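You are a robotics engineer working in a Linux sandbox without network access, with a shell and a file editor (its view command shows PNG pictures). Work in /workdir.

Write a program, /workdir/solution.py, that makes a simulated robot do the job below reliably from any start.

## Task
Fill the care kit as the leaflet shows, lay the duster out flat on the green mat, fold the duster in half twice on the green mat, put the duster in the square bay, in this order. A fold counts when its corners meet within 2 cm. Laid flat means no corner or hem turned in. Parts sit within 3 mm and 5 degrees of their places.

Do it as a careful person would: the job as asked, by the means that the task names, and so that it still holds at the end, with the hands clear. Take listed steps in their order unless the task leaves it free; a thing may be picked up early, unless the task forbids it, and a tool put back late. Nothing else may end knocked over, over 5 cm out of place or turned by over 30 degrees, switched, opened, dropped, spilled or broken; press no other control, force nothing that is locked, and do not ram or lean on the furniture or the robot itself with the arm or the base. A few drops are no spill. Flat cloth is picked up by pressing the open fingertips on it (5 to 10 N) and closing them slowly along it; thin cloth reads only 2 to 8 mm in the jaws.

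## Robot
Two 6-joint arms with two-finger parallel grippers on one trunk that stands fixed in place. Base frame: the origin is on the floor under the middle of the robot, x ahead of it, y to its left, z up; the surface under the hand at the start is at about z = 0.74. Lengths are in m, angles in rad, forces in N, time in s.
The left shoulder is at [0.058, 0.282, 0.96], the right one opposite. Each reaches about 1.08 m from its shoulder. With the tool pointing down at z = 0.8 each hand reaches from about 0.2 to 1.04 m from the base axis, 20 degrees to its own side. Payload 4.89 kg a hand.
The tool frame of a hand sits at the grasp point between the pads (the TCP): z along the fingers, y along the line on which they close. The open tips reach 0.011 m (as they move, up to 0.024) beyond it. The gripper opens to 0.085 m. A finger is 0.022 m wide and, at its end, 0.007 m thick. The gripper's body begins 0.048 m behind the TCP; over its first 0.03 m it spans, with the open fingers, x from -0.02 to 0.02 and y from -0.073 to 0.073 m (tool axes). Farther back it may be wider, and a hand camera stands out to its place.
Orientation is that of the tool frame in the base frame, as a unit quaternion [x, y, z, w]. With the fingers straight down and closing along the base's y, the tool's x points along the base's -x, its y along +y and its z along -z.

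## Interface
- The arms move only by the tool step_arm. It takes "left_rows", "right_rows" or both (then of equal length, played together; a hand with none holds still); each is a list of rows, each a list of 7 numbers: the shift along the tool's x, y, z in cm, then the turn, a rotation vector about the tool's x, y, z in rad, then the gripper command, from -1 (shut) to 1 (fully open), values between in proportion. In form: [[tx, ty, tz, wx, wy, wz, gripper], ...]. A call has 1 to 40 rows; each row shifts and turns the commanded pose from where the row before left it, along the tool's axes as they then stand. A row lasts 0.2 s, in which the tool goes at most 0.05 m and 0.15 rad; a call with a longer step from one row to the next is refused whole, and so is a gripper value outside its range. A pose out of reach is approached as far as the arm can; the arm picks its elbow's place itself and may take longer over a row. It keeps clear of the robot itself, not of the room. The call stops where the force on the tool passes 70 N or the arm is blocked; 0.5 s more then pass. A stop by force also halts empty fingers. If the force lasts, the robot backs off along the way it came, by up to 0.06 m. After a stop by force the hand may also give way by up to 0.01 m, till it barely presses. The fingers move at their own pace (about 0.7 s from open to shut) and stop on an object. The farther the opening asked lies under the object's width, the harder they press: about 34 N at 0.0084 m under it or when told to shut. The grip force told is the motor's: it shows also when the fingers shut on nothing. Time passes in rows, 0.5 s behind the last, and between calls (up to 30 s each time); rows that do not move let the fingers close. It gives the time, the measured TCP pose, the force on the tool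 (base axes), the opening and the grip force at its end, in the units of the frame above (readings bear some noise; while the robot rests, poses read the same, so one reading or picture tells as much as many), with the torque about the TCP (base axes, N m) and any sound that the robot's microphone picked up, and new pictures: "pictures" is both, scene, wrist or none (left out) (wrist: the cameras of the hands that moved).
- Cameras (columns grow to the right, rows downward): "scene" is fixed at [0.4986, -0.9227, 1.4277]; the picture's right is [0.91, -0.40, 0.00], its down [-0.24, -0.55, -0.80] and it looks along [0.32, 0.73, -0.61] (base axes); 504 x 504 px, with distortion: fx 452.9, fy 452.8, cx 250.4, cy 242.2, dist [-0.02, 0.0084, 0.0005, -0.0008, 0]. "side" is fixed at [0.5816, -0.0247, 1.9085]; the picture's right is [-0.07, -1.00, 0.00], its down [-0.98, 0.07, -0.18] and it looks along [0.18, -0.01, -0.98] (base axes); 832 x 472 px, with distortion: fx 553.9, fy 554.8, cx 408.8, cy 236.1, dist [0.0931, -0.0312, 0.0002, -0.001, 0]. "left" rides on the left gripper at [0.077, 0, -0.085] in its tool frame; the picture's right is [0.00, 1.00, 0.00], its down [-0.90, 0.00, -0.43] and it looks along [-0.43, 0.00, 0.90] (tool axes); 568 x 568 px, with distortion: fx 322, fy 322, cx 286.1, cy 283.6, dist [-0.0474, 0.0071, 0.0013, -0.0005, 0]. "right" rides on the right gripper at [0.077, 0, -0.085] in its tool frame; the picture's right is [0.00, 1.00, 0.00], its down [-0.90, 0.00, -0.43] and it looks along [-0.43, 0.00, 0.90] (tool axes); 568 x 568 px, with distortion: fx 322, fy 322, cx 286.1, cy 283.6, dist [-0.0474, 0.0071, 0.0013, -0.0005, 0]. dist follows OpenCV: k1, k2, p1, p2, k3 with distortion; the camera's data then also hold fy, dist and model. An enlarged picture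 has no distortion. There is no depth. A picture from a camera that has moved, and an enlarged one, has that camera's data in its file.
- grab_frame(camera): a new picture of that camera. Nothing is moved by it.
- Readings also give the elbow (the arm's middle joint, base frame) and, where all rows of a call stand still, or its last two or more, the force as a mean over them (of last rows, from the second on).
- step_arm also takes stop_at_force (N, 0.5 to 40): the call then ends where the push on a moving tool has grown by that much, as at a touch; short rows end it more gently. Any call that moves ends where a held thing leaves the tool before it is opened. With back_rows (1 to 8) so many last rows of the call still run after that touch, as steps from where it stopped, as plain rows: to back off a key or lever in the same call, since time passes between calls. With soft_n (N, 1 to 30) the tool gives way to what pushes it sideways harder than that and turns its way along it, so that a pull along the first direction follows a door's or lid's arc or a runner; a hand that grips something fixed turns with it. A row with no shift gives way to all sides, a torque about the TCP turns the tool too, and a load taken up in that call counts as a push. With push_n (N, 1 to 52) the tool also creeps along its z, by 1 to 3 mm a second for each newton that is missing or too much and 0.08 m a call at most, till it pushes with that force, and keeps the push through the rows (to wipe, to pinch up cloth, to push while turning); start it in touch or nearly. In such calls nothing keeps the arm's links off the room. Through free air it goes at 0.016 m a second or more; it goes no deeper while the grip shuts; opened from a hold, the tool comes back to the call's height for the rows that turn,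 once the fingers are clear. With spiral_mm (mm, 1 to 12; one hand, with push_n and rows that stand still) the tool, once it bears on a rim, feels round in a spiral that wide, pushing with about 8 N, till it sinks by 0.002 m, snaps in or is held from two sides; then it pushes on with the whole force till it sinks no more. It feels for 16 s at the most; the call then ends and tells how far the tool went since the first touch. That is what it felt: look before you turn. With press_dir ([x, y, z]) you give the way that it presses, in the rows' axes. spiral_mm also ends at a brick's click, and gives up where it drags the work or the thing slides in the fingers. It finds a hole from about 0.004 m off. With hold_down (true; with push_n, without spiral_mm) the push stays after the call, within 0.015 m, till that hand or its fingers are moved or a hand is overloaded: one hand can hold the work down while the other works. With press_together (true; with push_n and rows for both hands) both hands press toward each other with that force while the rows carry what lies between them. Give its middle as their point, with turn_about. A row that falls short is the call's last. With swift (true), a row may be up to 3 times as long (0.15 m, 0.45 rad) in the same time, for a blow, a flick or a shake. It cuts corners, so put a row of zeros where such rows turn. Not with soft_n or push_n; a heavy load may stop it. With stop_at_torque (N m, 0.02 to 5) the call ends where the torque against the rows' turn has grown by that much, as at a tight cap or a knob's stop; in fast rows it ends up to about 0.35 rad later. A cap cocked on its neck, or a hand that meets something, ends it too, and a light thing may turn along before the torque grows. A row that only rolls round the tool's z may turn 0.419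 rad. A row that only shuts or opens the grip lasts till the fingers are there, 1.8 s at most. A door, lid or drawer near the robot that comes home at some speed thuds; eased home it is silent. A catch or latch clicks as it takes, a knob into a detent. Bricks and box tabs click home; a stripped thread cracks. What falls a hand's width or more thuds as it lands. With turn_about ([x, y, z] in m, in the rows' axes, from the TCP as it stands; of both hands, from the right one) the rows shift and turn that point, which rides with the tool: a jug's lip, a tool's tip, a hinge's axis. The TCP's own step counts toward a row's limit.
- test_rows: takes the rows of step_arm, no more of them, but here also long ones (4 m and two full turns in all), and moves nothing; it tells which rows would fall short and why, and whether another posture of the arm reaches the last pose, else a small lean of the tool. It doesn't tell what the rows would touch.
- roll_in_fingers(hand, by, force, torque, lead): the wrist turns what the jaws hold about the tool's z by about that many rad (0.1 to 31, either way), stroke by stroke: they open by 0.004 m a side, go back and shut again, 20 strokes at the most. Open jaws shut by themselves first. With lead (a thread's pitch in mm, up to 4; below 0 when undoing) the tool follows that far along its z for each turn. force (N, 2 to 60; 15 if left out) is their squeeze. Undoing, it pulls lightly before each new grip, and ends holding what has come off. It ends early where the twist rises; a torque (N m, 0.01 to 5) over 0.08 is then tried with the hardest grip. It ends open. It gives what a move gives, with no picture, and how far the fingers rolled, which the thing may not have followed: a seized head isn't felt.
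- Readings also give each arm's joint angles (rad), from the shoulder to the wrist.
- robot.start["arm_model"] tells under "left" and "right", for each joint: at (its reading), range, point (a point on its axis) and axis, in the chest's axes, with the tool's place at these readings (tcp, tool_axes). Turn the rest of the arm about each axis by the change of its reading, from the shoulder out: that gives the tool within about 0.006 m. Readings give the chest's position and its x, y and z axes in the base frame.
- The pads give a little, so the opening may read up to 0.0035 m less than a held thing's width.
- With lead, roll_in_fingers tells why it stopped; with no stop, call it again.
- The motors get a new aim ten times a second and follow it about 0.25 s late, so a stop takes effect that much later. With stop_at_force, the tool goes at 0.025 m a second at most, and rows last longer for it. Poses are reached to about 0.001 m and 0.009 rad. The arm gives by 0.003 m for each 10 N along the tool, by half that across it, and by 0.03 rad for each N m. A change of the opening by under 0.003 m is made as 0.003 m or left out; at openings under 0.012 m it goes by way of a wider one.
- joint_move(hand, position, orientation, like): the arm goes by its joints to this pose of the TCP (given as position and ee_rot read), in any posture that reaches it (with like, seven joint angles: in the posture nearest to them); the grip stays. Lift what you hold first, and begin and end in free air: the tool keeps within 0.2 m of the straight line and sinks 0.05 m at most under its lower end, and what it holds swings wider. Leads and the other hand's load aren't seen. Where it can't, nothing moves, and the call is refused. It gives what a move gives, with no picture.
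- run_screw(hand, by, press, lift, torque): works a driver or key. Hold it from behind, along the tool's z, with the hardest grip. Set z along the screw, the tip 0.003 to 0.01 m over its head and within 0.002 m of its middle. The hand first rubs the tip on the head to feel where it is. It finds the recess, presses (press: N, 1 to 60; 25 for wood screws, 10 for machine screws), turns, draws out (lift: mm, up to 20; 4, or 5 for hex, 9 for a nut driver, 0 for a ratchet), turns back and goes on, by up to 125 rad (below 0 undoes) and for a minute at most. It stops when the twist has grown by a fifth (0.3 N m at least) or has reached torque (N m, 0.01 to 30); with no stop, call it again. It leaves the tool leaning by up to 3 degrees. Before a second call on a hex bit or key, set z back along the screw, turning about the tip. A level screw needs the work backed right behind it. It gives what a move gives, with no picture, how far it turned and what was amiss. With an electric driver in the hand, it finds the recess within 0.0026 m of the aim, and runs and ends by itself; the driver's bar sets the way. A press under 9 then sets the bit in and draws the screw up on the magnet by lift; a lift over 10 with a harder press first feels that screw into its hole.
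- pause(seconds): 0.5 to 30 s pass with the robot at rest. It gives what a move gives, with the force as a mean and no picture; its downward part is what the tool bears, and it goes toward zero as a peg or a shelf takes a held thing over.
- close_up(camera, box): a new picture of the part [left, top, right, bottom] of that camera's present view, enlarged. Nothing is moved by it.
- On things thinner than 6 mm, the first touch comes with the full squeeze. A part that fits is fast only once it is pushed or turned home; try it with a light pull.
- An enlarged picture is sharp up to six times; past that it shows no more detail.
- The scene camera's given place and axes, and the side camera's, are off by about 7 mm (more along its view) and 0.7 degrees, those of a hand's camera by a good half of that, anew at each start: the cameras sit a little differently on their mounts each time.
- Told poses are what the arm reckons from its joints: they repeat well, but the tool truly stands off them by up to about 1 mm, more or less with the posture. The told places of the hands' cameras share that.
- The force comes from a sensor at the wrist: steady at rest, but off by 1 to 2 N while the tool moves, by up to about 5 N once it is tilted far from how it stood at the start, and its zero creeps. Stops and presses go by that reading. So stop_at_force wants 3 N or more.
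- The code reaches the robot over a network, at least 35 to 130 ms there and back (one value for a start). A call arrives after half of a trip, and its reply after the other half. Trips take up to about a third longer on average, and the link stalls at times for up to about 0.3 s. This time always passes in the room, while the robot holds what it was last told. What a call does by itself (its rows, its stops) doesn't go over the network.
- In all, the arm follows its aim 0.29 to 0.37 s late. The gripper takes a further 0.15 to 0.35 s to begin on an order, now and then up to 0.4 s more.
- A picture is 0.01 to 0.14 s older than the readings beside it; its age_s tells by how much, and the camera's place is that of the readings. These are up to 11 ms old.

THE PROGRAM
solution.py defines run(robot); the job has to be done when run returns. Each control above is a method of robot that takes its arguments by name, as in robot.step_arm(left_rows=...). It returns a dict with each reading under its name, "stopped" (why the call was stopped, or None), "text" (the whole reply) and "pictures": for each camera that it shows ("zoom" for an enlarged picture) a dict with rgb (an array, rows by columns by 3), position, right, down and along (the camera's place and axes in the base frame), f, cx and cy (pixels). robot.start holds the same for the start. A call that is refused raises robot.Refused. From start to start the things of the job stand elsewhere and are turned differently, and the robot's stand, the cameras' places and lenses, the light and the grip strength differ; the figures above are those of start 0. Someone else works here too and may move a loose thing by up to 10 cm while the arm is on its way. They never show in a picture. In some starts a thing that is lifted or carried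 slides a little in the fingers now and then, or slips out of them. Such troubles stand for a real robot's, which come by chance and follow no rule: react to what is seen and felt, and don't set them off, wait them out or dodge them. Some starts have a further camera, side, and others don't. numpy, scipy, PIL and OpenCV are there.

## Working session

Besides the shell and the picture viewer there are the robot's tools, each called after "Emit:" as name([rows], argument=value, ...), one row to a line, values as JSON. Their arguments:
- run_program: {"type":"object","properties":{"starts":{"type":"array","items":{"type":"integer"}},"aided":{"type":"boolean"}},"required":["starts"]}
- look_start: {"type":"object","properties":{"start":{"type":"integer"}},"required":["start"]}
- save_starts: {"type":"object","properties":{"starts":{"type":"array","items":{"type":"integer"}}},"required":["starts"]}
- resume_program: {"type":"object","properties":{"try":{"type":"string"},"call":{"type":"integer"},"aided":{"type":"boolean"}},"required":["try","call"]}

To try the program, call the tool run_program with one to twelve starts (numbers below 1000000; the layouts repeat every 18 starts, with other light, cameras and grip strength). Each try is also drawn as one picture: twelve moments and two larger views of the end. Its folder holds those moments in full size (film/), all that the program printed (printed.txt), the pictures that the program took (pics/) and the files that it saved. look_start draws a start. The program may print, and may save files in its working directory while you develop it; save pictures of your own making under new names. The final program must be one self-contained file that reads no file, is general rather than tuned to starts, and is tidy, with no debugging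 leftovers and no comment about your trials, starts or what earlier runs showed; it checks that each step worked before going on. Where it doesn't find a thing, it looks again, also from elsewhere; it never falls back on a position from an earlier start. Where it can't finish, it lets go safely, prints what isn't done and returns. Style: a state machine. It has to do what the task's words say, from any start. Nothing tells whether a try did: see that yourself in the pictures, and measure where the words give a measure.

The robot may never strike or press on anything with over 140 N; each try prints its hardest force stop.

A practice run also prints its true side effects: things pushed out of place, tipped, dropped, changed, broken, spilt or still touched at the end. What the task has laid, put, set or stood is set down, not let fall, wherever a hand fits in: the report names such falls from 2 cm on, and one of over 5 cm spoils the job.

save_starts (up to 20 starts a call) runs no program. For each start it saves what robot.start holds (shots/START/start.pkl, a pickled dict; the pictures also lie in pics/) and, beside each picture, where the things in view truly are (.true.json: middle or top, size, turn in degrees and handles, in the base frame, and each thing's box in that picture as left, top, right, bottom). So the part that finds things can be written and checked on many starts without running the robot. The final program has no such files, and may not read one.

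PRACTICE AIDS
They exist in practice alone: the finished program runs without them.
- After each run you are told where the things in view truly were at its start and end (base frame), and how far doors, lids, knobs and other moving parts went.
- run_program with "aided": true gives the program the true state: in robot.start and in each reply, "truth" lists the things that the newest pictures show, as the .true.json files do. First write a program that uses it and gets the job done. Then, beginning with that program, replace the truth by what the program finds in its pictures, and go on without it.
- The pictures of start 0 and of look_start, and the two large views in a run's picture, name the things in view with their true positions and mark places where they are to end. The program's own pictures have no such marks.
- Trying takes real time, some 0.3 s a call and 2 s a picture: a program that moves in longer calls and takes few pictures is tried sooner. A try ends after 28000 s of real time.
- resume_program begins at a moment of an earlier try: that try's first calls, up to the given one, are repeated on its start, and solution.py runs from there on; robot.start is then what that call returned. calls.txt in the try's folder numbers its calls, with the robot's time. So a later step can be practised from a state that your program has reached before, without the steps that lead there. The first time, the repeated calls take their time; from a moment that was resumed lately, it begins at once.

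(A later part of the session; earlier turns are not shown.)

View /workdir/dev/m.png

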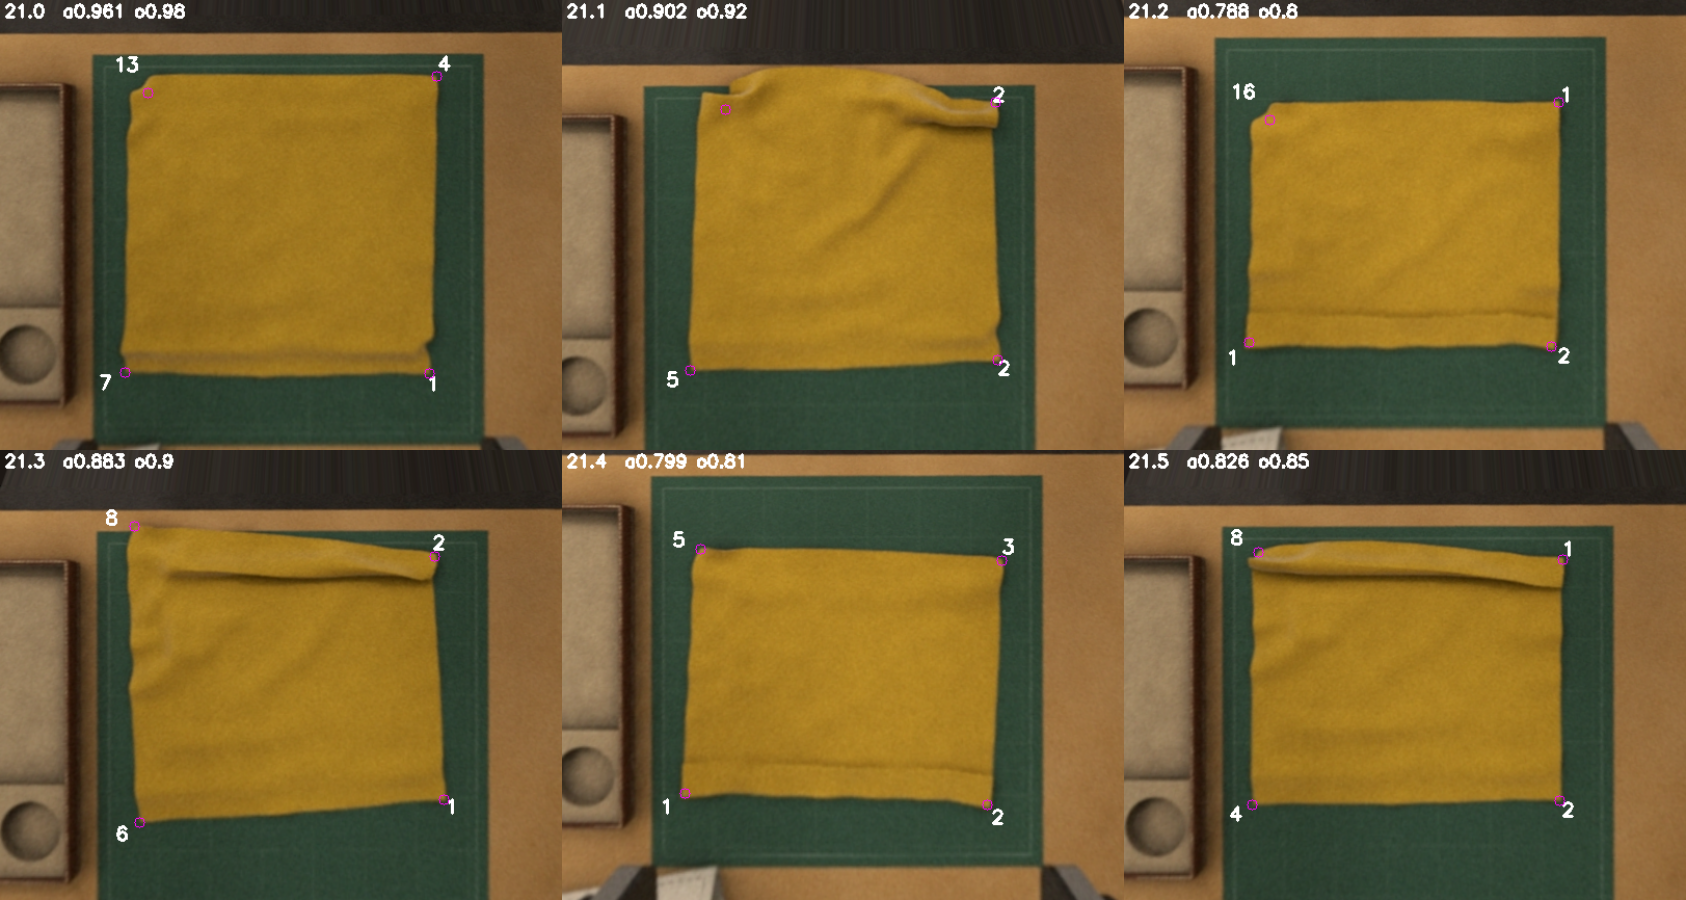

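```bash
cd /workdir; wc -l src/*.py; cat src/a_head.py src/m_arms.py src/n_station.py src/q_cloth.py
```

```text
   88 src/a_head.py
  209 src/b_view.py
  122 src/c_parts.py
   69 src/d_tray.py
  109 src/e_shape.py
  117 src/m_arms.py
   67 src/n_station.py
  318 src/p_kit.py
  153 src/q_cloth.py
  206 src/r_spread.py
   68 src/s_fold.py
   25 src/y_run.py
 1551 total
"""Fills the leather care kit, then spreads, folds and packs the duster.

The job is a state machine (see Job.run). Every state looks before it acts, checks its own
result and names the state that follows. All places come from the hand cameras, which are
first calibrated on the edges of the green mat.
"""
from collections import Counter, namedtuple

import cv2
import numpy as np
from scipy import ndimage
from scipy.optimize import least_squares
from scipy.spatial.transform import Rotation as Rot

HANDS = ("left", "right")
SIDE = {"left": 1.0, "right": -1.0}
UP = np.array([0.0, 0.0, 1.0])

BENCH_Z = 0.74
MAT_SIDE = 0.38
DUSTER_SIDE = 0.30


# ---------------------------------------------------------------- geometry

def unit(v):
    v = np.asarray(v, float)
    return v / (np.linalg.norm(v, axis=-1, keepdims=True) + 1e-12)


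def norm(v):
    return np.linalg.norm(v, axis=-1)


def heading(angle):
    return np.array([np.cos(angle), np.sin(angle)])


def bearing(v):
    return float(np.arctan2(v[1], v[0]))


def across(v):
    """The plane vector v turned a quarter turn to the left."""
    v = np.asarray(v, float)
    return np.stack([-v[..., 1], v[..., 0]], -1)


def wrap(angle, period=2 * np.pi):
    return (angle + period / 2) % period - period / 2


def lifted(xy, height=0.0):
    """Plane points as space points, so high over the bench."""
    xy = np.asarray(xy, float)[..., :2]
    return np.concatenate([xy, np.full(xy.shape[:-1] + (1,), BENCH_Z + height)], -1)


def placed(local, pose):
    """Points given in a thing's own plane frame, for the thing at pose (x, y, yaw)."""
    local = np.asarray(local, float)
    ahead = heading(pose[2])
    return np.asarray(pose[:2]) + local[..., :1] * ahead + local[..., 1:2] * across(ahead)


def box_outline(half_x, half_y, count, trim=0.0):
    """Points on a centred rectangle, and their outward normals."""
    run = np.linspace(-1, 1, count)[:, None]
    points, normals = [], []
    for normal, out, along in (((1, 0), half_x, half_y), ((-1, 0), half_x, half_y),
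                               ((0, 1), half_y, half_x), ((0, -1), half_y, half_x)):
        points.append(np.multiply(normal, out) + run * across(normal) * (along - trim))
        normals.append(np.tile(normal, (count, 1)))
    return np.concatenate(points), np.concatenate(normals).astype(float)


def ring(count):
    angles = np.arange(count) * 2 * np.pi / count
    return np.stack([np.cos(angles), np.sin(angles)], -1)


def gap_to_segment(point, a, b):
    share = np.clip(np.sum((point - a) * (b - a), -1) / (np.sum((b - a) ** 2) + 1e-12), 0, 1)
    return norm(point - a - np.multiply.outer(share, b - a))


class Trouble(Exception):
    """A step cannot be done."""


# ---------------------------------------------------------------- moving the hands

OPEN, SHUT = 0.085, 0.0
TRAVEL, CARRY, CREEP = 0.22, 0.09, 0.02
CLEAR = 0.135
ARM_FOOT = {hand: np.array([0.06, 0.42 * SIDE[hand]]) for hand in HANDS}

# A waypoint. What is None stays as it is; gap is the opening asked from its first row on.
Aim = namedtuple("Aim", "place turn gap speed rows", defaults=(None, None, None, TRAVEL, 1))


def tool(yaw=0.0, lean=(0.0, 0.0)):
    """Fingers down and turned by yaw, then leaned so that the tips point toward lean, by its length."""
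    return Rot.from_rotvec([lean[1], -lean[0], 0]) * Rot.from_euler("z", yaw) * Rot.from_quat([0, 1, 0, 0])


def tip_reach(gap):
    """How far the fingertips stand beyond the TCP at this opening."""
    return np.interp(gap, (0.03, 0.045, 0.06, OPEN), (0.0245, 0.023, 0.0195, 0.0105))


def unwound(hand, yaw):
    """The same yaw, within the one full turn that keeps the hand's wrist from winding up."""
    return wrap(yaw + SIDE[hand]) - SIDE[hand]


def yaw_of(turn):
    return bearing(-turn.apply((1, 0, 0)))


def stretch_of(hand, xy):
    return norm(np.asarray(xy)[..., :2] - ARM_FOOT[hand])


def room_between(places):
    """How far the two arms stay apart, seen from above, with the hands upright at these places."""
    lines = []
    for hand, xy in zip(HANDS, places):
        way = heading(bearing(xy - ARM_FOOT[hand]) + SIDE[hand] * np.arcsin(0.133 / stretch_of(hand, xy)))
        wrist = xy - 0.1 * way
        forearm = wrist + SIDE[hand] * 0.133 * across(way)
        lines.append(np.vstack([np.linspace(xy, wrist, 4), np.linspace(wrist, forearm, 5),
                                np.linspace(forearm, forearm - 0.4 * way, 12)]))
    return norm(lines[0][:, None] - lines[1]).min()


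class Arms:
    """Plays waypoints given in the base frame, and keeps the latest readings."""

    def __init__(self, robot):
        self.robot = robot
        self.reading = robot.start
        self.gap = dict.fromkeys(HANDS, OPEN)

    def place(self, hand):
        return np.array(self.reading[hand + "_position"], float)

    def turn(self, hand):
        return Rot.from_quat(self.reading[hand + "_ee_rot"])

    def width(self, hand):
        return self.reading[hand + "_gripper_width"]

    def force(self, hand):
        return np.array(self.reading[hand + "_wrist_force"], float)

    def rows(self, paths):
        """The rows of step_arm for each hand's list of aims; the lists are played together."""
        at = {hand: (self.place(hand), self.turn(hand)) for hand in paths}
        rows = {hand: [] for hand in paths}
        for aims in zip(*paths.values()):
            legs, count = {}, 1
            for hand, aim in zip(paths, aims):
                place, turn = at[hand]
                at[hand] = (place if aim.place is None else np.asarray(aim.place, float),
                            turn if aim.turn is None else aim.turn)
                self.gap[hand] = self.gap[hand] if aim.gap is None else aim.gap
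                shift, twist = at[hand][0] - place, (turn.inv() * at[hand][1]).as_rotvec()
                legs[hand] = turn, shift, twist
                count = max(count, aim.rows, int(np.ceil(max(norm(shift) / aim.speed * 5, norm(twist) / 0.14))))
            for hand, (turn, shift, twist) in legs.items():
                grip = np.clip(2 * self.gap[hand] / OPEN - 1, -1, 1)
                for row in range(count):
                    step = (turn * Rot.from_rotvec(twist * row / count)).inv().apply(shift * 100 / count)
                    rows[hand].append([float(v) for v in (*step, *(twist / count), grip)])
        return rows

    def together(self, paths, **options):
        """Moves the hands. Tells whether all rows were played."""
        rows = self.rows(paths)
        for first in range(0, max(map(len, rows.values())), 40):
            part = {hand + "_rows": rows[hand][first:first + 40] for hand in rows}
            self.reading = self.robot.step_arm(**part, **options)
            if self.reading["stopped"]:
                return False
        return True

    def move(self, hand, *aims, **options):
        return self.together({hand: aims}, **options)

    def approach(self, hand, place, turn=None, gap=None):
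        """Aims that lead a hand to a place over the top of all that stands on the bench."""
        here, level = self.place(hand), BENCH_Z + CLEAR
        first, last = (np.append(end[:2], max(end[2], level)) for end in (here, place))
        turn = self.turn(hand) if turn is None else turn
        halfway = tool(np.mean([unwound(hand, yaw_of(end)) for end in (self.turn(hand), turn)]))
        return [Aim(first), Aim((first + last) / 2, halfway, gap), Aim(last, turn), Aim(place)]

    def settle(self, hand, place, turn, tolerance):
        """Corrects the hand's pose until the readings agree with it."""
        for _ in range(5):
            if norm((self.place(hand) - place)[:2]) < tolerance and (self.turn(hand).inv() * turn).magnitude() < 0.006:
                break
            if not self.move(hand, Aim(place, turn), Aim()):
                break


# ---------------------------------------------------------------- looking round the bench

class Station:
    """The hands with their cameras, and the place of the mat that all else is reckoned from."""

    def __init__(self, robot):
        self.robot = robot
        self.arms = Arms(robot)
        self.mount = dict.fromkeys(HANDS)
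        self.bench = dict.fromkeys(HANDS)
        self.mat = None

    def on_mat(self, ahead, left):
        return placed((ahead, left), self.mat)

    def snap(self, hand):
        picture = self.robot.grab_frame(camera=hand)["pictures"][hand]
        return View(picture, mount=self.mount[hand], bench=self.bench[hand])

    def look(self, hand, xy, height, yaw=0.0):
        """A picture from the open hand held so high over xy, or as near to that as it reaches."""
        out = np.asarray(xy, float) - ARM_FOOT[hand]
        out *= min(1.0, np.interp(height, (0.13, 0.33, 0.41), (0.89, 0.835, 0.785)) / norm(out))
        place = lifted(ARM_FOOT[hand] + out, height)
        self.make_room(hand, place)
        self.arms.move(hand, *self.arms.approach(hand, place, tool(yaw), OPEN), Aim())
        return self.snap(hand)

    def rest_place(self, hand):
        side = 0.0 if self.mat is None else self.mat[1]
        return np.array([0.62, side + 0.40 * SIDE[hand], BENCH_Z + 0.24])

    def rest(self, *hands):
        self.arms.together({h: self.arms.approach(h, self.rest_place(h), tool()) for h in hands})

    def make_room(self, hand, place):
        """Takes the other hand out of the way of a hand that is to go to place."""
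        other = HANDS[hand == "left"]
        if (place[1] - self.arms.place(other)[1]) * SIDE[hand] < 0.33:
            self.rest(other)

    def find_mat(self):
        pictures = self.robot.start["pictures"]
        views = [View(picture, on_hand=name in HANDS) for name, picture in pictures.items()]
        for hand, side in (("right", -0.15), ("left", 0.15), ("right", -0.45), ("left", 0.45)):
            self.mat = spot_mat(views)
            if self.mat is not None:
                return
            views.append(self.look(hand, (0.7, side), 0.3))
        raise Trouble("the green mat is not to be seen")

    def calibrate(self, hand):
        """Finds how the hand's camera sits, from three views of the mat's edges."""
        side, views = SIDE[hand], []
        for shift in (0.0, 0.04):
            for ahead, left, height, yaw in ((-0.04, 0.06, 0.30, 0.0), (-0.05, 0.10, 0.26, -1.57),
                                             (-0.09, 0.14, 0.15, 0.7)):
                views.append(self.look(hand, self.on_mat(ahead - shift, side * left), height + shift, side * yaw))
            fit = fit_mat(views, self.mat)
            if fit is not None:
                self.mat, self.mount[hand] = fit
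                rgb = np.concatenate([view.rgb for view in views])
                self.bench[hand] = np.median(tones(rgb[is_wood(rgb)]), 0)
                return
        raise Trouble("the %s camera does not show the edges of the mat" % hand)


# ---------------------------------------------------------------- handling the duster

# Where the fingertips are to meet, along which line they close, and from what opening.
# With stay, the hand follows so that the finger that closing points to stays in its place.
Pinch = namedtuple("Pinch", "xy closing gap stay", defaults=(0.0,))


def reach_at(height):
    """How far from its foot an upright hand reaches with its TCP so high over the bench."""
    return np.interp(height, (0.03, 0.13, 0.33, 0.43), (0.912, 0.895, 0.835, 0.775))


class Duster:
    """Finding, pinching, carrying and letting go of the duster. Places are those of the fingertips."""

    def __init__(self, station):
        self.station, self.arms = station, station.arms
        self.yaw = dict.fromkeys(HANDS, 0.0)
        self.lean = dict.fromkeys(HANDS, np.zeros(2))
        self.shape = self.expected = None

    # ---- looking

    def find(self):
        """Looks for the duster, first where it is expected, and keeps its whole outline."""
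        station = self.station
        places = [station.on_mat(*place) for place in ((0.06, 0.3), (0.0, 0.0), (0.0, -0.35), (0.0, 0.5))]
        for place in [self.expected] * (self.expected is not None) + places:
            shape = self.outline([self.look_at(place)])
            if shape.found and len(shape.unseen):
                place = shape.unseen.mean(0)
                shape = self.outline(shape.views + [self.look_at(place, np.pi / 2 * (place[0] > shape.middle[0]))])
            if shape.found:
                self.shape, self.expected = shape, shape.middle
                return shape
        raise Trouble("the duster is not to be seen")

    def outline(self, views):
        return Shape(views, Plan(self.station.on_mat(0.06, 0.0), 0.32, 0.75, 0.002))

    def look_at(self, xy, turned=0.0):
        hand = HANDS[int(xy[1] < 0)]
        return self.station.look(hand, (max(xy[0], 0.7), xy[1] + SIDE[hand] * 0.02), 0.33, -SIDE[hand] * turned)

    def look_at_corners(self):
        """Adds a view from straight above each corner, in which a raised corner does not pass for a flat one."""
        views = list(self.shape.views)
        for corner in sorted(self.shape.box_corners(), key=lambda corner: corner.xy[1]):
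            hand = HANDS[int(corner.xy[1] < self.shape.middle[1])]
            views.append(self.station.look(hand, corner.xy + 0.077 * corner.inward, 0.15, bearing(corner.inward)))
        shape = self.outline(views)
        self.shape = shape if shape.found else self.find()
        return self.shape

    # ---- handling

    def tips(self, hand):
        return self.arms.place(hand) + self.arms.turn(hand).apply(tip_reach(self.arms.gap[hand]) * UP)

    def aim(self, hand, xy, height, trail=(0.0, 0.0), gap=SHUT, level=False, **options):
        """Fingertips to a place, pointing toward trail, and leaning outward as far as they must to reach it.

        With level they lean outward only in the way that keeps both fingertips equally low.
        """
        lean = self.lean[hand] + np.asarray(trail)
        out = np.asarray(xy[:2]) - 0.2 * lean - ARM_FOOT[hand]
        way = heading(self.yaw[hand]) if level else unit(out)
        share, most = way @ unit(out), 0.6 if level else 0.95
        more = max(norm(out) - reach_at(height + 0.025), 0) / 0.22 * share / max(share ** 2, 0.05)
        lean = lean + np.clip(more, -most, most) * way
        turn = tool(self.yaw[hand], lean)
        low_edge = 0.011 * abs(turn.apply((1, 0, 0))[2])
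        return Aim(lifted(xy, height + low_edge) - turn.apply(tip_reach(gap) * UP), turn, gap, **options)

    def face(self, hand, closing, inward):
        """Sets the hand's yaw so that it closes along a line, with its camera on the side away from inward."""
        ahead = across(closing)
        self.yaw[hand] = unwound(hand, bearing(ahead if ahead @ inward > 0 else -ahead))

    def holds(self, hand):
        return self.arms.gap[hand] == SHUT and self.arms.width(hand) > 0.0007

    def pinch(self, pinches, over=0.02):
        """Presses the open fingertips on the cloth and closes them along it. Tells whether all hands hold cloth."""
        arms, push = self.arms, V.get('push', 9)
        if len(pinches) == 1:
            (hand, pinch), = pinches.items()
            self.face(hand, pinch.closing, heading(-SIDE[hand] * 0.6))
            self.station.make_room(hand, pinch.xy)
        else:
            for hand, other in zip(HANDS, HANDS[::-1]):
                self.face(hand, pinches[hand].closing, pinches[other].xy - pinches[hand].xy)
            self.station.rest(*HANDS)
        above = {h: self.aim(h, p.xy, over, gap=p.gap, level=True) for h, p in pinches.items()}
        if not arms.together({h: arms.approach(h, a.place, a.turn, a.gap) for h, a in above.items()}):
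            return False
        arms.together({h: [self.aim(h, p.xy, 0.003, gap=p.gap, level=True, speed=CREEP)] for h, p in pinches.items()},
                      stop_at_force=4)
        arms.together({h: [Aim(rows=2)] for h in pinches}, push_n=push)
        arms.together({h: self.stroke(h, p) for h, p in pinches.items()}, push_n=push)
        return all(map(self.holds, pinches))

    def stroke(self, hand, pinch):
        """Aims that shut the fingers slowly."""
        way = pinch.gap - 0.013
        shift = np.append((pinch.stay * way / 2 + 0.0005) * pinch.closing, 0.0)
        return [Aim(self.arms.place(hand) + share * shift, gap=pinch.gap - share * way)
                for share in (0.25, 0.5, 0.75, 1.0)] + [Aim(gap=SHUT, rows=2)]

    def carry(self, ways, **options):
        """Leads the fingertips along ways, lists of (xy, height). Tells whether the cloth is still held."""
        done = self.arms.together({h: [self.aim(h, *point, **options) for point in way] for h, way in ways.items()})
        return done and all(map(self.holds, ways))

    def let_go(self, hands, gap=0.036, floor=0.004):
        """Lowers the hands until they touch or are at floor, opens them and lifts them."""
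        arms = self.arms
        here = {h: self.tips(h) for h in hands}
        if any(place[2] > BENCH_Z + floor + 0.025 for place in here.values()):
            arms.together({h: [self.aim(h, here[h], floor + 0.025, level=True, speed=CARRY)] for h in hands})
        arms.together({h: [self.aim(h, here[h], floor, level=True, speed=CREEP)] for h in hands}, stop_at_force=3)
        arms.together({h: [Aim(gap=gap)] for h in hands})
        arms.together({h: [Aim(arms.place(h) + rise * UP, speed=speed) for rise, speed in ((0.02, 0.05), (0.07, CARRY))]
                       for h in hands})
        self.lean = dict.fromkeys(HANDS, np.zeros(2))

    def brush(self, corner):
        """Skims outward over a corner with the shut fingers, which turns it back if it stands up."""
        hand = min(HANDS, key=lambda h: stretch_of(h, corner.xy))
        start, end = corner.xy + 0.045 * corner.inward, corner.xy - 0.006 * corner.inward
        self.face(hand, corner.inward, heading(-SIDE[hand] * 0.6))
        self.station.make_room(hand, corner.xy)
        above = self.aim(hand, start, 0.02)
        self.arms.move(hand, *self.arms.approach(hand, above.place, above.turn, SHUT))
        self.arms.move(hand, *(self.aim(hand, xy, V.get('skim', 0.004), speed=CREEP) for xy in (start, end)), stop_at_force=4)
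        self.arms.move(hand, Aim(self.arms.place(hand) + 0.04 * UP, speed=CARRY))

    def shake(self, hand):
        swing = 100 * self.arms.turn(hand).inv().apply((0.0, 0.1, 0.0))
        rows = [[*(way * swing).tolist(), 0, 0, 0, -1] for way in (1, -1) * 3]
        self.arms.reading = self.arms.robot.step_arm(**{hand + "_rows": rows}, swift=True)

    def pull_taut(self):
        """Moves the hands apart until the cloth pulls. Gives half their distance."""
        def half():
            return (self.tips("left") - self.tips("right"))[1] / 2

        way = min(0.205 - half(), 0.06)
        self.arms.together({h: [Aim(self.arms.place(h) + (0, SIDE[h] * way, 0), speed=CREEP / 2)] for h in HANDS},
                           stop_at_force=3)
        return half() - 0.003
```

```bash
cd /workdir; cat src/r_spread.py src/s_fold.py src/y_run.py
```

```text
# ---------------------------------------------------------------- spreading the duster

HANG = 0.315
CLEAN_CUT = 0.009

# What was last done to the duster, and where the fingers left it.
Lay = namedtuple("Lay", "kind held")


class Spreading:
    """The states that lay the duster out flat on the mat."""

    def __init__(self, duster):
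        self.duster, self.station = duster, duster.station
        self.then = None
        self.last = Lay(None, [])
        self.pair = None
        self.rounds = self.misses = self.idle = 0
        self.best_area = 0.0
        self.brushed = False
        self.chance = np.random.default_rng(0)

    @property
    def home(self):
        """Where the middle of the flat duster is to be: on the mat, and in reach of both hands."""
        return self.station.on_mat(-0.025, np.clip(-0.25 * self.station.mat[1], -0.02, 0.02))

    # ---- states

    def survey(self):
        """Looks at the duster and decides what it needs."""
        self.rounds += 1
        if self.rounds > V.get('rounds', 45):
            raise Trouble("the duster cannot be laid flat")
        shape = self.duster.find()
        if shape.open:
            shape = self.duster.look_at_corners()
            if self.is_flat(shape):
                return self.then
            if self.turned_corners(shape) and not self.brushed:
                return self.brush_corners
        self.idle = 0 if shape.open or shape.area > self.best_area + 0.04 else self.idle + (self.misses != 1)
        self.best_area = max(self.best_area, shape.area)
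        cost, self.pair = self.best_pair(shape)
        if self.last.kind == "corner" and cost > 2.5:
            cost, self.pair = min((cost, self.pair), self.diagonal(shape), key=lambda option: option[0])
        return self.lay_by_hem if cost < (7.0 if self.last.kind else 2.5) and self.idle < 3 else self.lay_by_corner

    def brush_corners(self):
        for corner in self.turned_corners(self.duster.shape):
            self.duster.brush(corner)
        self.brushed = True
        return self.survey

    def lay_by_corner(self):
        """Hangs the duster from one tip and draws it out sideways: its far end is then a true corner."""
        duster = self.duster
        hand, tip = min(((h, t) for h in HANDS for t in duster.shape.tips), key=lambda pick: self.tip_cost(*pick))
        pinch = self.hem_pinch(tip, heading(-SIDE[hand])) if tip.flat else self.nip(tip)
        side, x = SIDE[hand], self.home[0] - 0.01
        start = max(self.home[1] - 0.11, -0.13) if hand == "left" else self.home[1] + 0.25
        done = duster.pinch({hand: pinch}, over=0.04) and duster.carry({hand: [(pinch.xy, 0.1)]})
        if done:
            self.station.rest(HANDS[hand == "left"])
            duster.yaw[hand] = -side * 0.5
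            done = duster.carry({hand: [((x, start + side * 0.25), 0.3), ((x, start + side * 0.17), 0.44)]})
        if done:
            duster.shake(hand)
            duster.expected = np.array([x, start + side * 0.19])
            done = duster.carry({hand: [((x, start), 0.40), ((x, start + side * 0.03), 0.33), ((x, start + side * 0.38), 0.02)]})
            self.best_area = 0.0
        return self.finish("corner", [hand], done)

    def lay_by_hem(self):
        """Hangs the duster from two tips and draws it out over the mat.

        The same face stays up, unless a corner that is tucked under has to be got at.
        """
        duster, shape, (left, right) = self.duster, self.duster.shape, self.pair
        along = unit(left.xy - right.xy)
        clean = self.is_hem(shape, left, right)
        pinches = {hand: self.hem_pinch(tip, -SIDE[hand] * along) if abs(tip.angle - np.pi / 2) < 0.4 else self.nip(tip)
                   for hand, tip in zip(HANDS, self.pair)}
        half = norm(pinches["left"].xy - pinches["right"].xy) / 2 - (0.001 if clean else 0.008)
        flip = bool(self.tucked_corners(shape))
        ahead = np.sign(across(along) @ (shape.middle - left.xy)) * (-1 if flip else 1)

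        def both(*points):
            y = self.home[1] if clean else max(self.home[1] + 0.01, self.station.mat[1] - 0.125 + half)
            return {h: [((self.home[0] + ahead * x, y + SIDE[h] * half), height, (ahead * lean, 0.0))
                        for x, height, lean in points] for h in HANDS}

        done = duster.pinch(pinches) and duster.carry({h: [(p.xy, 0.08)] for h, p in pinches.items()})
        if done:
            for hand, pinch in pinches.items():
                duster.yaw[hand] = -SIDE[hand] * np.pi / 2 if pinch.stay else duster.yaw[hand] + np.pi / 2 - bearing(along)
            duster.expected = self.home
            done = duster.carry(both((0.0, 0.25, 0.0), (-0.10, HANG, 0.0)))
        if done:
            half = half if clean else duster.pull_taut()
            done = duster.carry(both((-0.155, HANG - 0.02, 0.0), (-0.145, HANG - 0.05, 0.0), (0.08, 0.06, 0.0),
                                     *V.get('end', [(0.135, 0.035, 0.0), (0.115, 0.008, 0.0)])))
            if done and V.get('after'):
                return V['after'](ahead, both)
        return self.finish("flip" if flip else "clean" if clean and shape.open else "hem", HANDS, done)

    def finish(self, kind, hands, done):
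        if done:
            self.last, self.brushed = Lay(kind, [self.duster.tips(hand)[:2] for hand in hands]), False
        self.misses = 0 if done else self.misses + 1
        self.duster.let_go(hands)
        return self.survey

    # ---- judging

    def turned_corners(self, shape):
        return [tip for tip in shape.tips if tip.cut > CLEAN_CUT] if shape.open else []

    def tucked_corners(self, shape):
        """Corners that neither hanging free nor brushing has turned back."""
        return [tip for tip in self.turned_corners(shape) if self.last.kind == "clean" and not self.was_held(tip)]

    def was_held(self, tip):
        return any(norm(xy - tip.xy) < 0.08 for xy in self.last.held)

    def is_flat(self, shape):
        return (shape.open and shape.half.min() > 0.141 and shape.flaw < 0.012 and not self.turned_corners(shape)
                and shape.lies_within(self.station.mat, MAT_SIDE / 2))

    @staticmethod
    def is_hem(shape, left, right):
        """Whether two tips are flat corners with a whole, straight hem between them."""
        return (left.flat and right.flat and abs(norm(left.xy - right.xy) - 0.295) < 0.015
                and shape.gap_to(np.linspace(left.xy, right.xy, 11)[1:-1]).max() < 0.015)

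    # ---- planning

    def awkwardness(self, hand, tip):
        """What speaks against this hand taking this tip: the reach, and the tray beside the mat."""
        xy = tip.xy + 0.025 * tip.inward
        return max(stretch_of(hand, xy) - 0.92, 0) / 0.01 + max(self.station.mat[1] - 0.17 - xy[1], 0) / 0.005

    def luck(self):
        """A little chance, so that what has failed is not repeated for ever."""
        return self.chance.random() * min(self.misses + self.idle, 3)

    def tip_cost(self, hand, tip):
        """Far ends of the duster are likely to be corners; the one that trailed last is a clean one."""
        far = norm(tip.xy - self.last.held[0]) if self.last.kind == "corner" else self.duster.shape.span_from(tip.xy)
        return (0.05 * max(tip.angle - 1.6, 0) - far + 0.03 * self.awkwardness(hand, tip)
                + 0.08 * (hand == "right") + 0.02 * self.luck())

    def pairs(self, shape):
        """The pairs of tips, left one first, that the hands can take together, and how awkward that is."""
        for left in shape.tips:
            for right in shape.tips:
                hem = left.xy - right.xy
                if norm(hem) > 0.21 and hem[1] > -0.2 * norm(hem):
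                    room = room_between([tip.xy + 0.03 * tip.inward for tip in (left, right)])
                    if room > 0.12:
                        yield left, right, (self.awkwardness("left", left) + self.awkwardness("right", right)
                                            + 0.8 * abs(unit(hem)[0]) + 0.5 * self.luck())

    def best_pair(self, shape):
        """The two tips that are most like the ends of one hem, and how unlike they are."""
        options = [(np.inf, None)]
        for left, right, cost in self.pairs(shape):
            hem = left.xy - right.xy
            sides = (shape.outline - left.xy) @ across(unit(hem))
            cost += max((norm(hem) - 0.302) / 0.008, (0.29 - norm(hem)) / 0.025, 0) + min(sides.max(), -sides.min()) / 0.04
            for tip, way in ((left, -unit(hem)), (right, unit(hem))):
                if tip.flat:
                    cost += min(abs(np.arccos(tip.inward @ way) - np.pi / 4) / 0.4, 1.0) + 20 * max(tip.cut - CLEAN_CUT, 0)
                elif shape.span_from(tip.xy) > 0.32 and shape.span_from(tip.xy) > shape.length - 0.012:
                    cost += 0.6
                else:
                    cost += 1.0 + min(abs(tip.angle - np.pi / 2) / 0.5, 1.5)
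            if self.was_held(left) and self.was_held(right):
                cost += -3.0 if self.tucked_corners(shape) else 3.0
            options.append((cost, (left, right)))
        return min(options, key=lambda option: option[0])

    def diagonal(self, shape):
        """The two ends of the drawn-out duster. Laid from these it is a triangle, whose point is a third corner."""
        options = [(2.5 + cost + (shape.length - norm(left.xy - right.xy)) / 0.02 + max(0.32 - shape.length, 0) / 0.01,
                    (left, right)) for left, right, cost in self.pairs(shape)]
        return min(options + [(np.inf, None)], key=lambda option: option[0])

    def nip(self, tip):
        """A small pinch that takes a tip and little else."""
        more = 0.005 * (self.misses % 3)
        return Pinch(tip.xy + (V.get('nip', 0.014) + more) * tip.inward, tip.inward, 0.04 + more)

    def hem_pinch(self, tip, toward):
        """A pinch across that edge of a square tip which runs most nearly toward.

        On the open duster it spares the very corner, which would keep a bend.
        """
        shape, gap = self.duster.shape, 0.036 + 0.005 * (self.misses % 3)
        side = np.sign(across(tip.inward) @ toward) or 1.0
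        edge = heading(bearing(tip.inward) + side * tip.angle / 2)
        foot = shape.nearest(tip.xy + (V.get('along', 0.034) if shape.open else V.get('along2', 0.014)) * edge)
        inward = -side * across(edge)
        return Pinch(foot + (gap / 2 + 0.006) * inward, inward, gap, 0.95)


# ---------------------------------------------------------------- folding and packing the duster

class Folding:
    """The states that fold the flat duster twice and lay it in the bay.

    Each fold is made as with a towel: the cloth is pinched on the crease and raised until its
    halves hang together, then drawn out over the mat.
    """

    def __init__(self, duster, kit, spreading):
        self.duster, self.kit, self.spreading, self.station = duster, kit, spreading, duster.station
        self.then = None

    # ---- states

    def fold_once(self):
        duster, shape = self.duster, self.duster.shape
        ahead = heading(shape.pose[2])
        pinches = {}
        for hand in HANDS:
            outward = SIDE[hand] * across(ahead)
            ends = [tip.xy for tip in shape.tips if (tip.xy - shape.middle) @ outward > 0]
            pinches[hand] = Pinch(shape.nearest(np.mean(ends, 0)) - 0.014 * outward, ahead, V.get('gap1', 0.04))
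        half = norm(pinches["left"].xy - pinches["right"].xy) / 2
        if duster.pinch(pinches) and duster.carry({h: [(p.xy, 0.15)] for h, p in pinches.items()}, speed=0.06):
            duster.yaw = {hand: -SIDE[hand] * np.pi / 2 for hand in HANDS}
            home = self.spreading.home
            duster.carry({h: [(home + (x, SIDE[h] * half), height) for x, height in ((0.09, 0.145), (-0.09, 0.012))]
                          for h in HANDS}, speed=0.08)
        duster.let_go(HANDS, 0.02)
        duster.find()
        return self.fold_again

    def fold_again(self):
        duster, shape = self.duster, self.duster.look_at_corners()
        ahead = heading(shape.pose[2])
        near, far = HANDS if self.station.mat[1] < 0 else HANDS[::-1]
        offsets = {near: 0.016 - shape.half[0], far: shape.half[0] - 0.022}
        duster.lean[near] = 0.4 * ahead
        pinches = {h: Pinch(shape.pose[:2] + offset * ahead, across(ahead), V.get('gap2', 0.065)) for h, offset in offsets.items()}
        if duster.pinch(pinches):
            held = {h: duster.tips(h)[:2] for h in HANDS}
            half = norm(held["left"] - held["right"]) / 2
            if duster.carry({h: [(held[h], 0.14)] for h in HANDS}, speed=0.06):
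                duster.yaw = {h: yaw - shape.pose[2] for h, yaw in duster.yaw.items()}
                way = V.get('way', 1)
                duster.carry({h: [(self.station.on_mat(-0.07 + np.sign(offsets[h]) * half, way * y), height)
                                  for y, height in V.get('path2', ((0.08, 0.135), (-0.11, 0.012)))] for h in HANDS}, speed=0.08)
        duster.let_go(list(pinches), 0.02, floor=0.007)
        duster.find()
        return self.pack

    def pack(self):
        duster, shape, tray = self.duster, self.duster.shape, self.kit.tray
        left, gap = across(heading(shape.pose[2])), V.get('gap3', 0.05)
        foot = shape.nearest(shape.pose[:2] - shape.half[1] * left)
        pinch = Pinch(foot + (gap / 2 + V.get('inset3', -0.006)) * left, left, gap, 0.95)
        self.station.rest("left")
        if duster.pinch({"right": pinch}, over=0.035) and duster.carry({"right": [(duster.tips("right")[:2] - 0.03 * left, 0.05)]}, speed=0.06):
            duster.yaw["right"] += tray[2] - shape.pose[2]
            way = [(placed(BAY_MIDDLE + (0.0, y), tray), height) for y, height in V.get('path3', ((0.1, 0.06), (-0.03, 0.05), (-0.06, 0.025)))]
            duster.carry({"right": way}, speed=0.08)
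            duster.expected = placed(BAY_MIDDLE, tray)
        duster.let_go(["right"], 0.024, floor=0.012)
        duster.find()
        return self.then


# ---------------------------------------------------------------- the state machine

def run(robot):
    station = Station(robot)
    duster = Duster(station)
    spreading = Spreading(duster)
    kit = Kit(station, spreading.survey)
    folding = Folding(duster, kit, spreading)
    spreading.then = folding.fold_once

    def prepare():
        station.find_mat()
        for hand in HANDS:
            station.calibrate(hand)
        return kit.find_part

    state = prepare
    try:
        while state is not None:
            state = state()
    except (Trouble, robot.Refused) as trouble:
        print("Not done:", trouble)
    station.rest(*HANDS)
```

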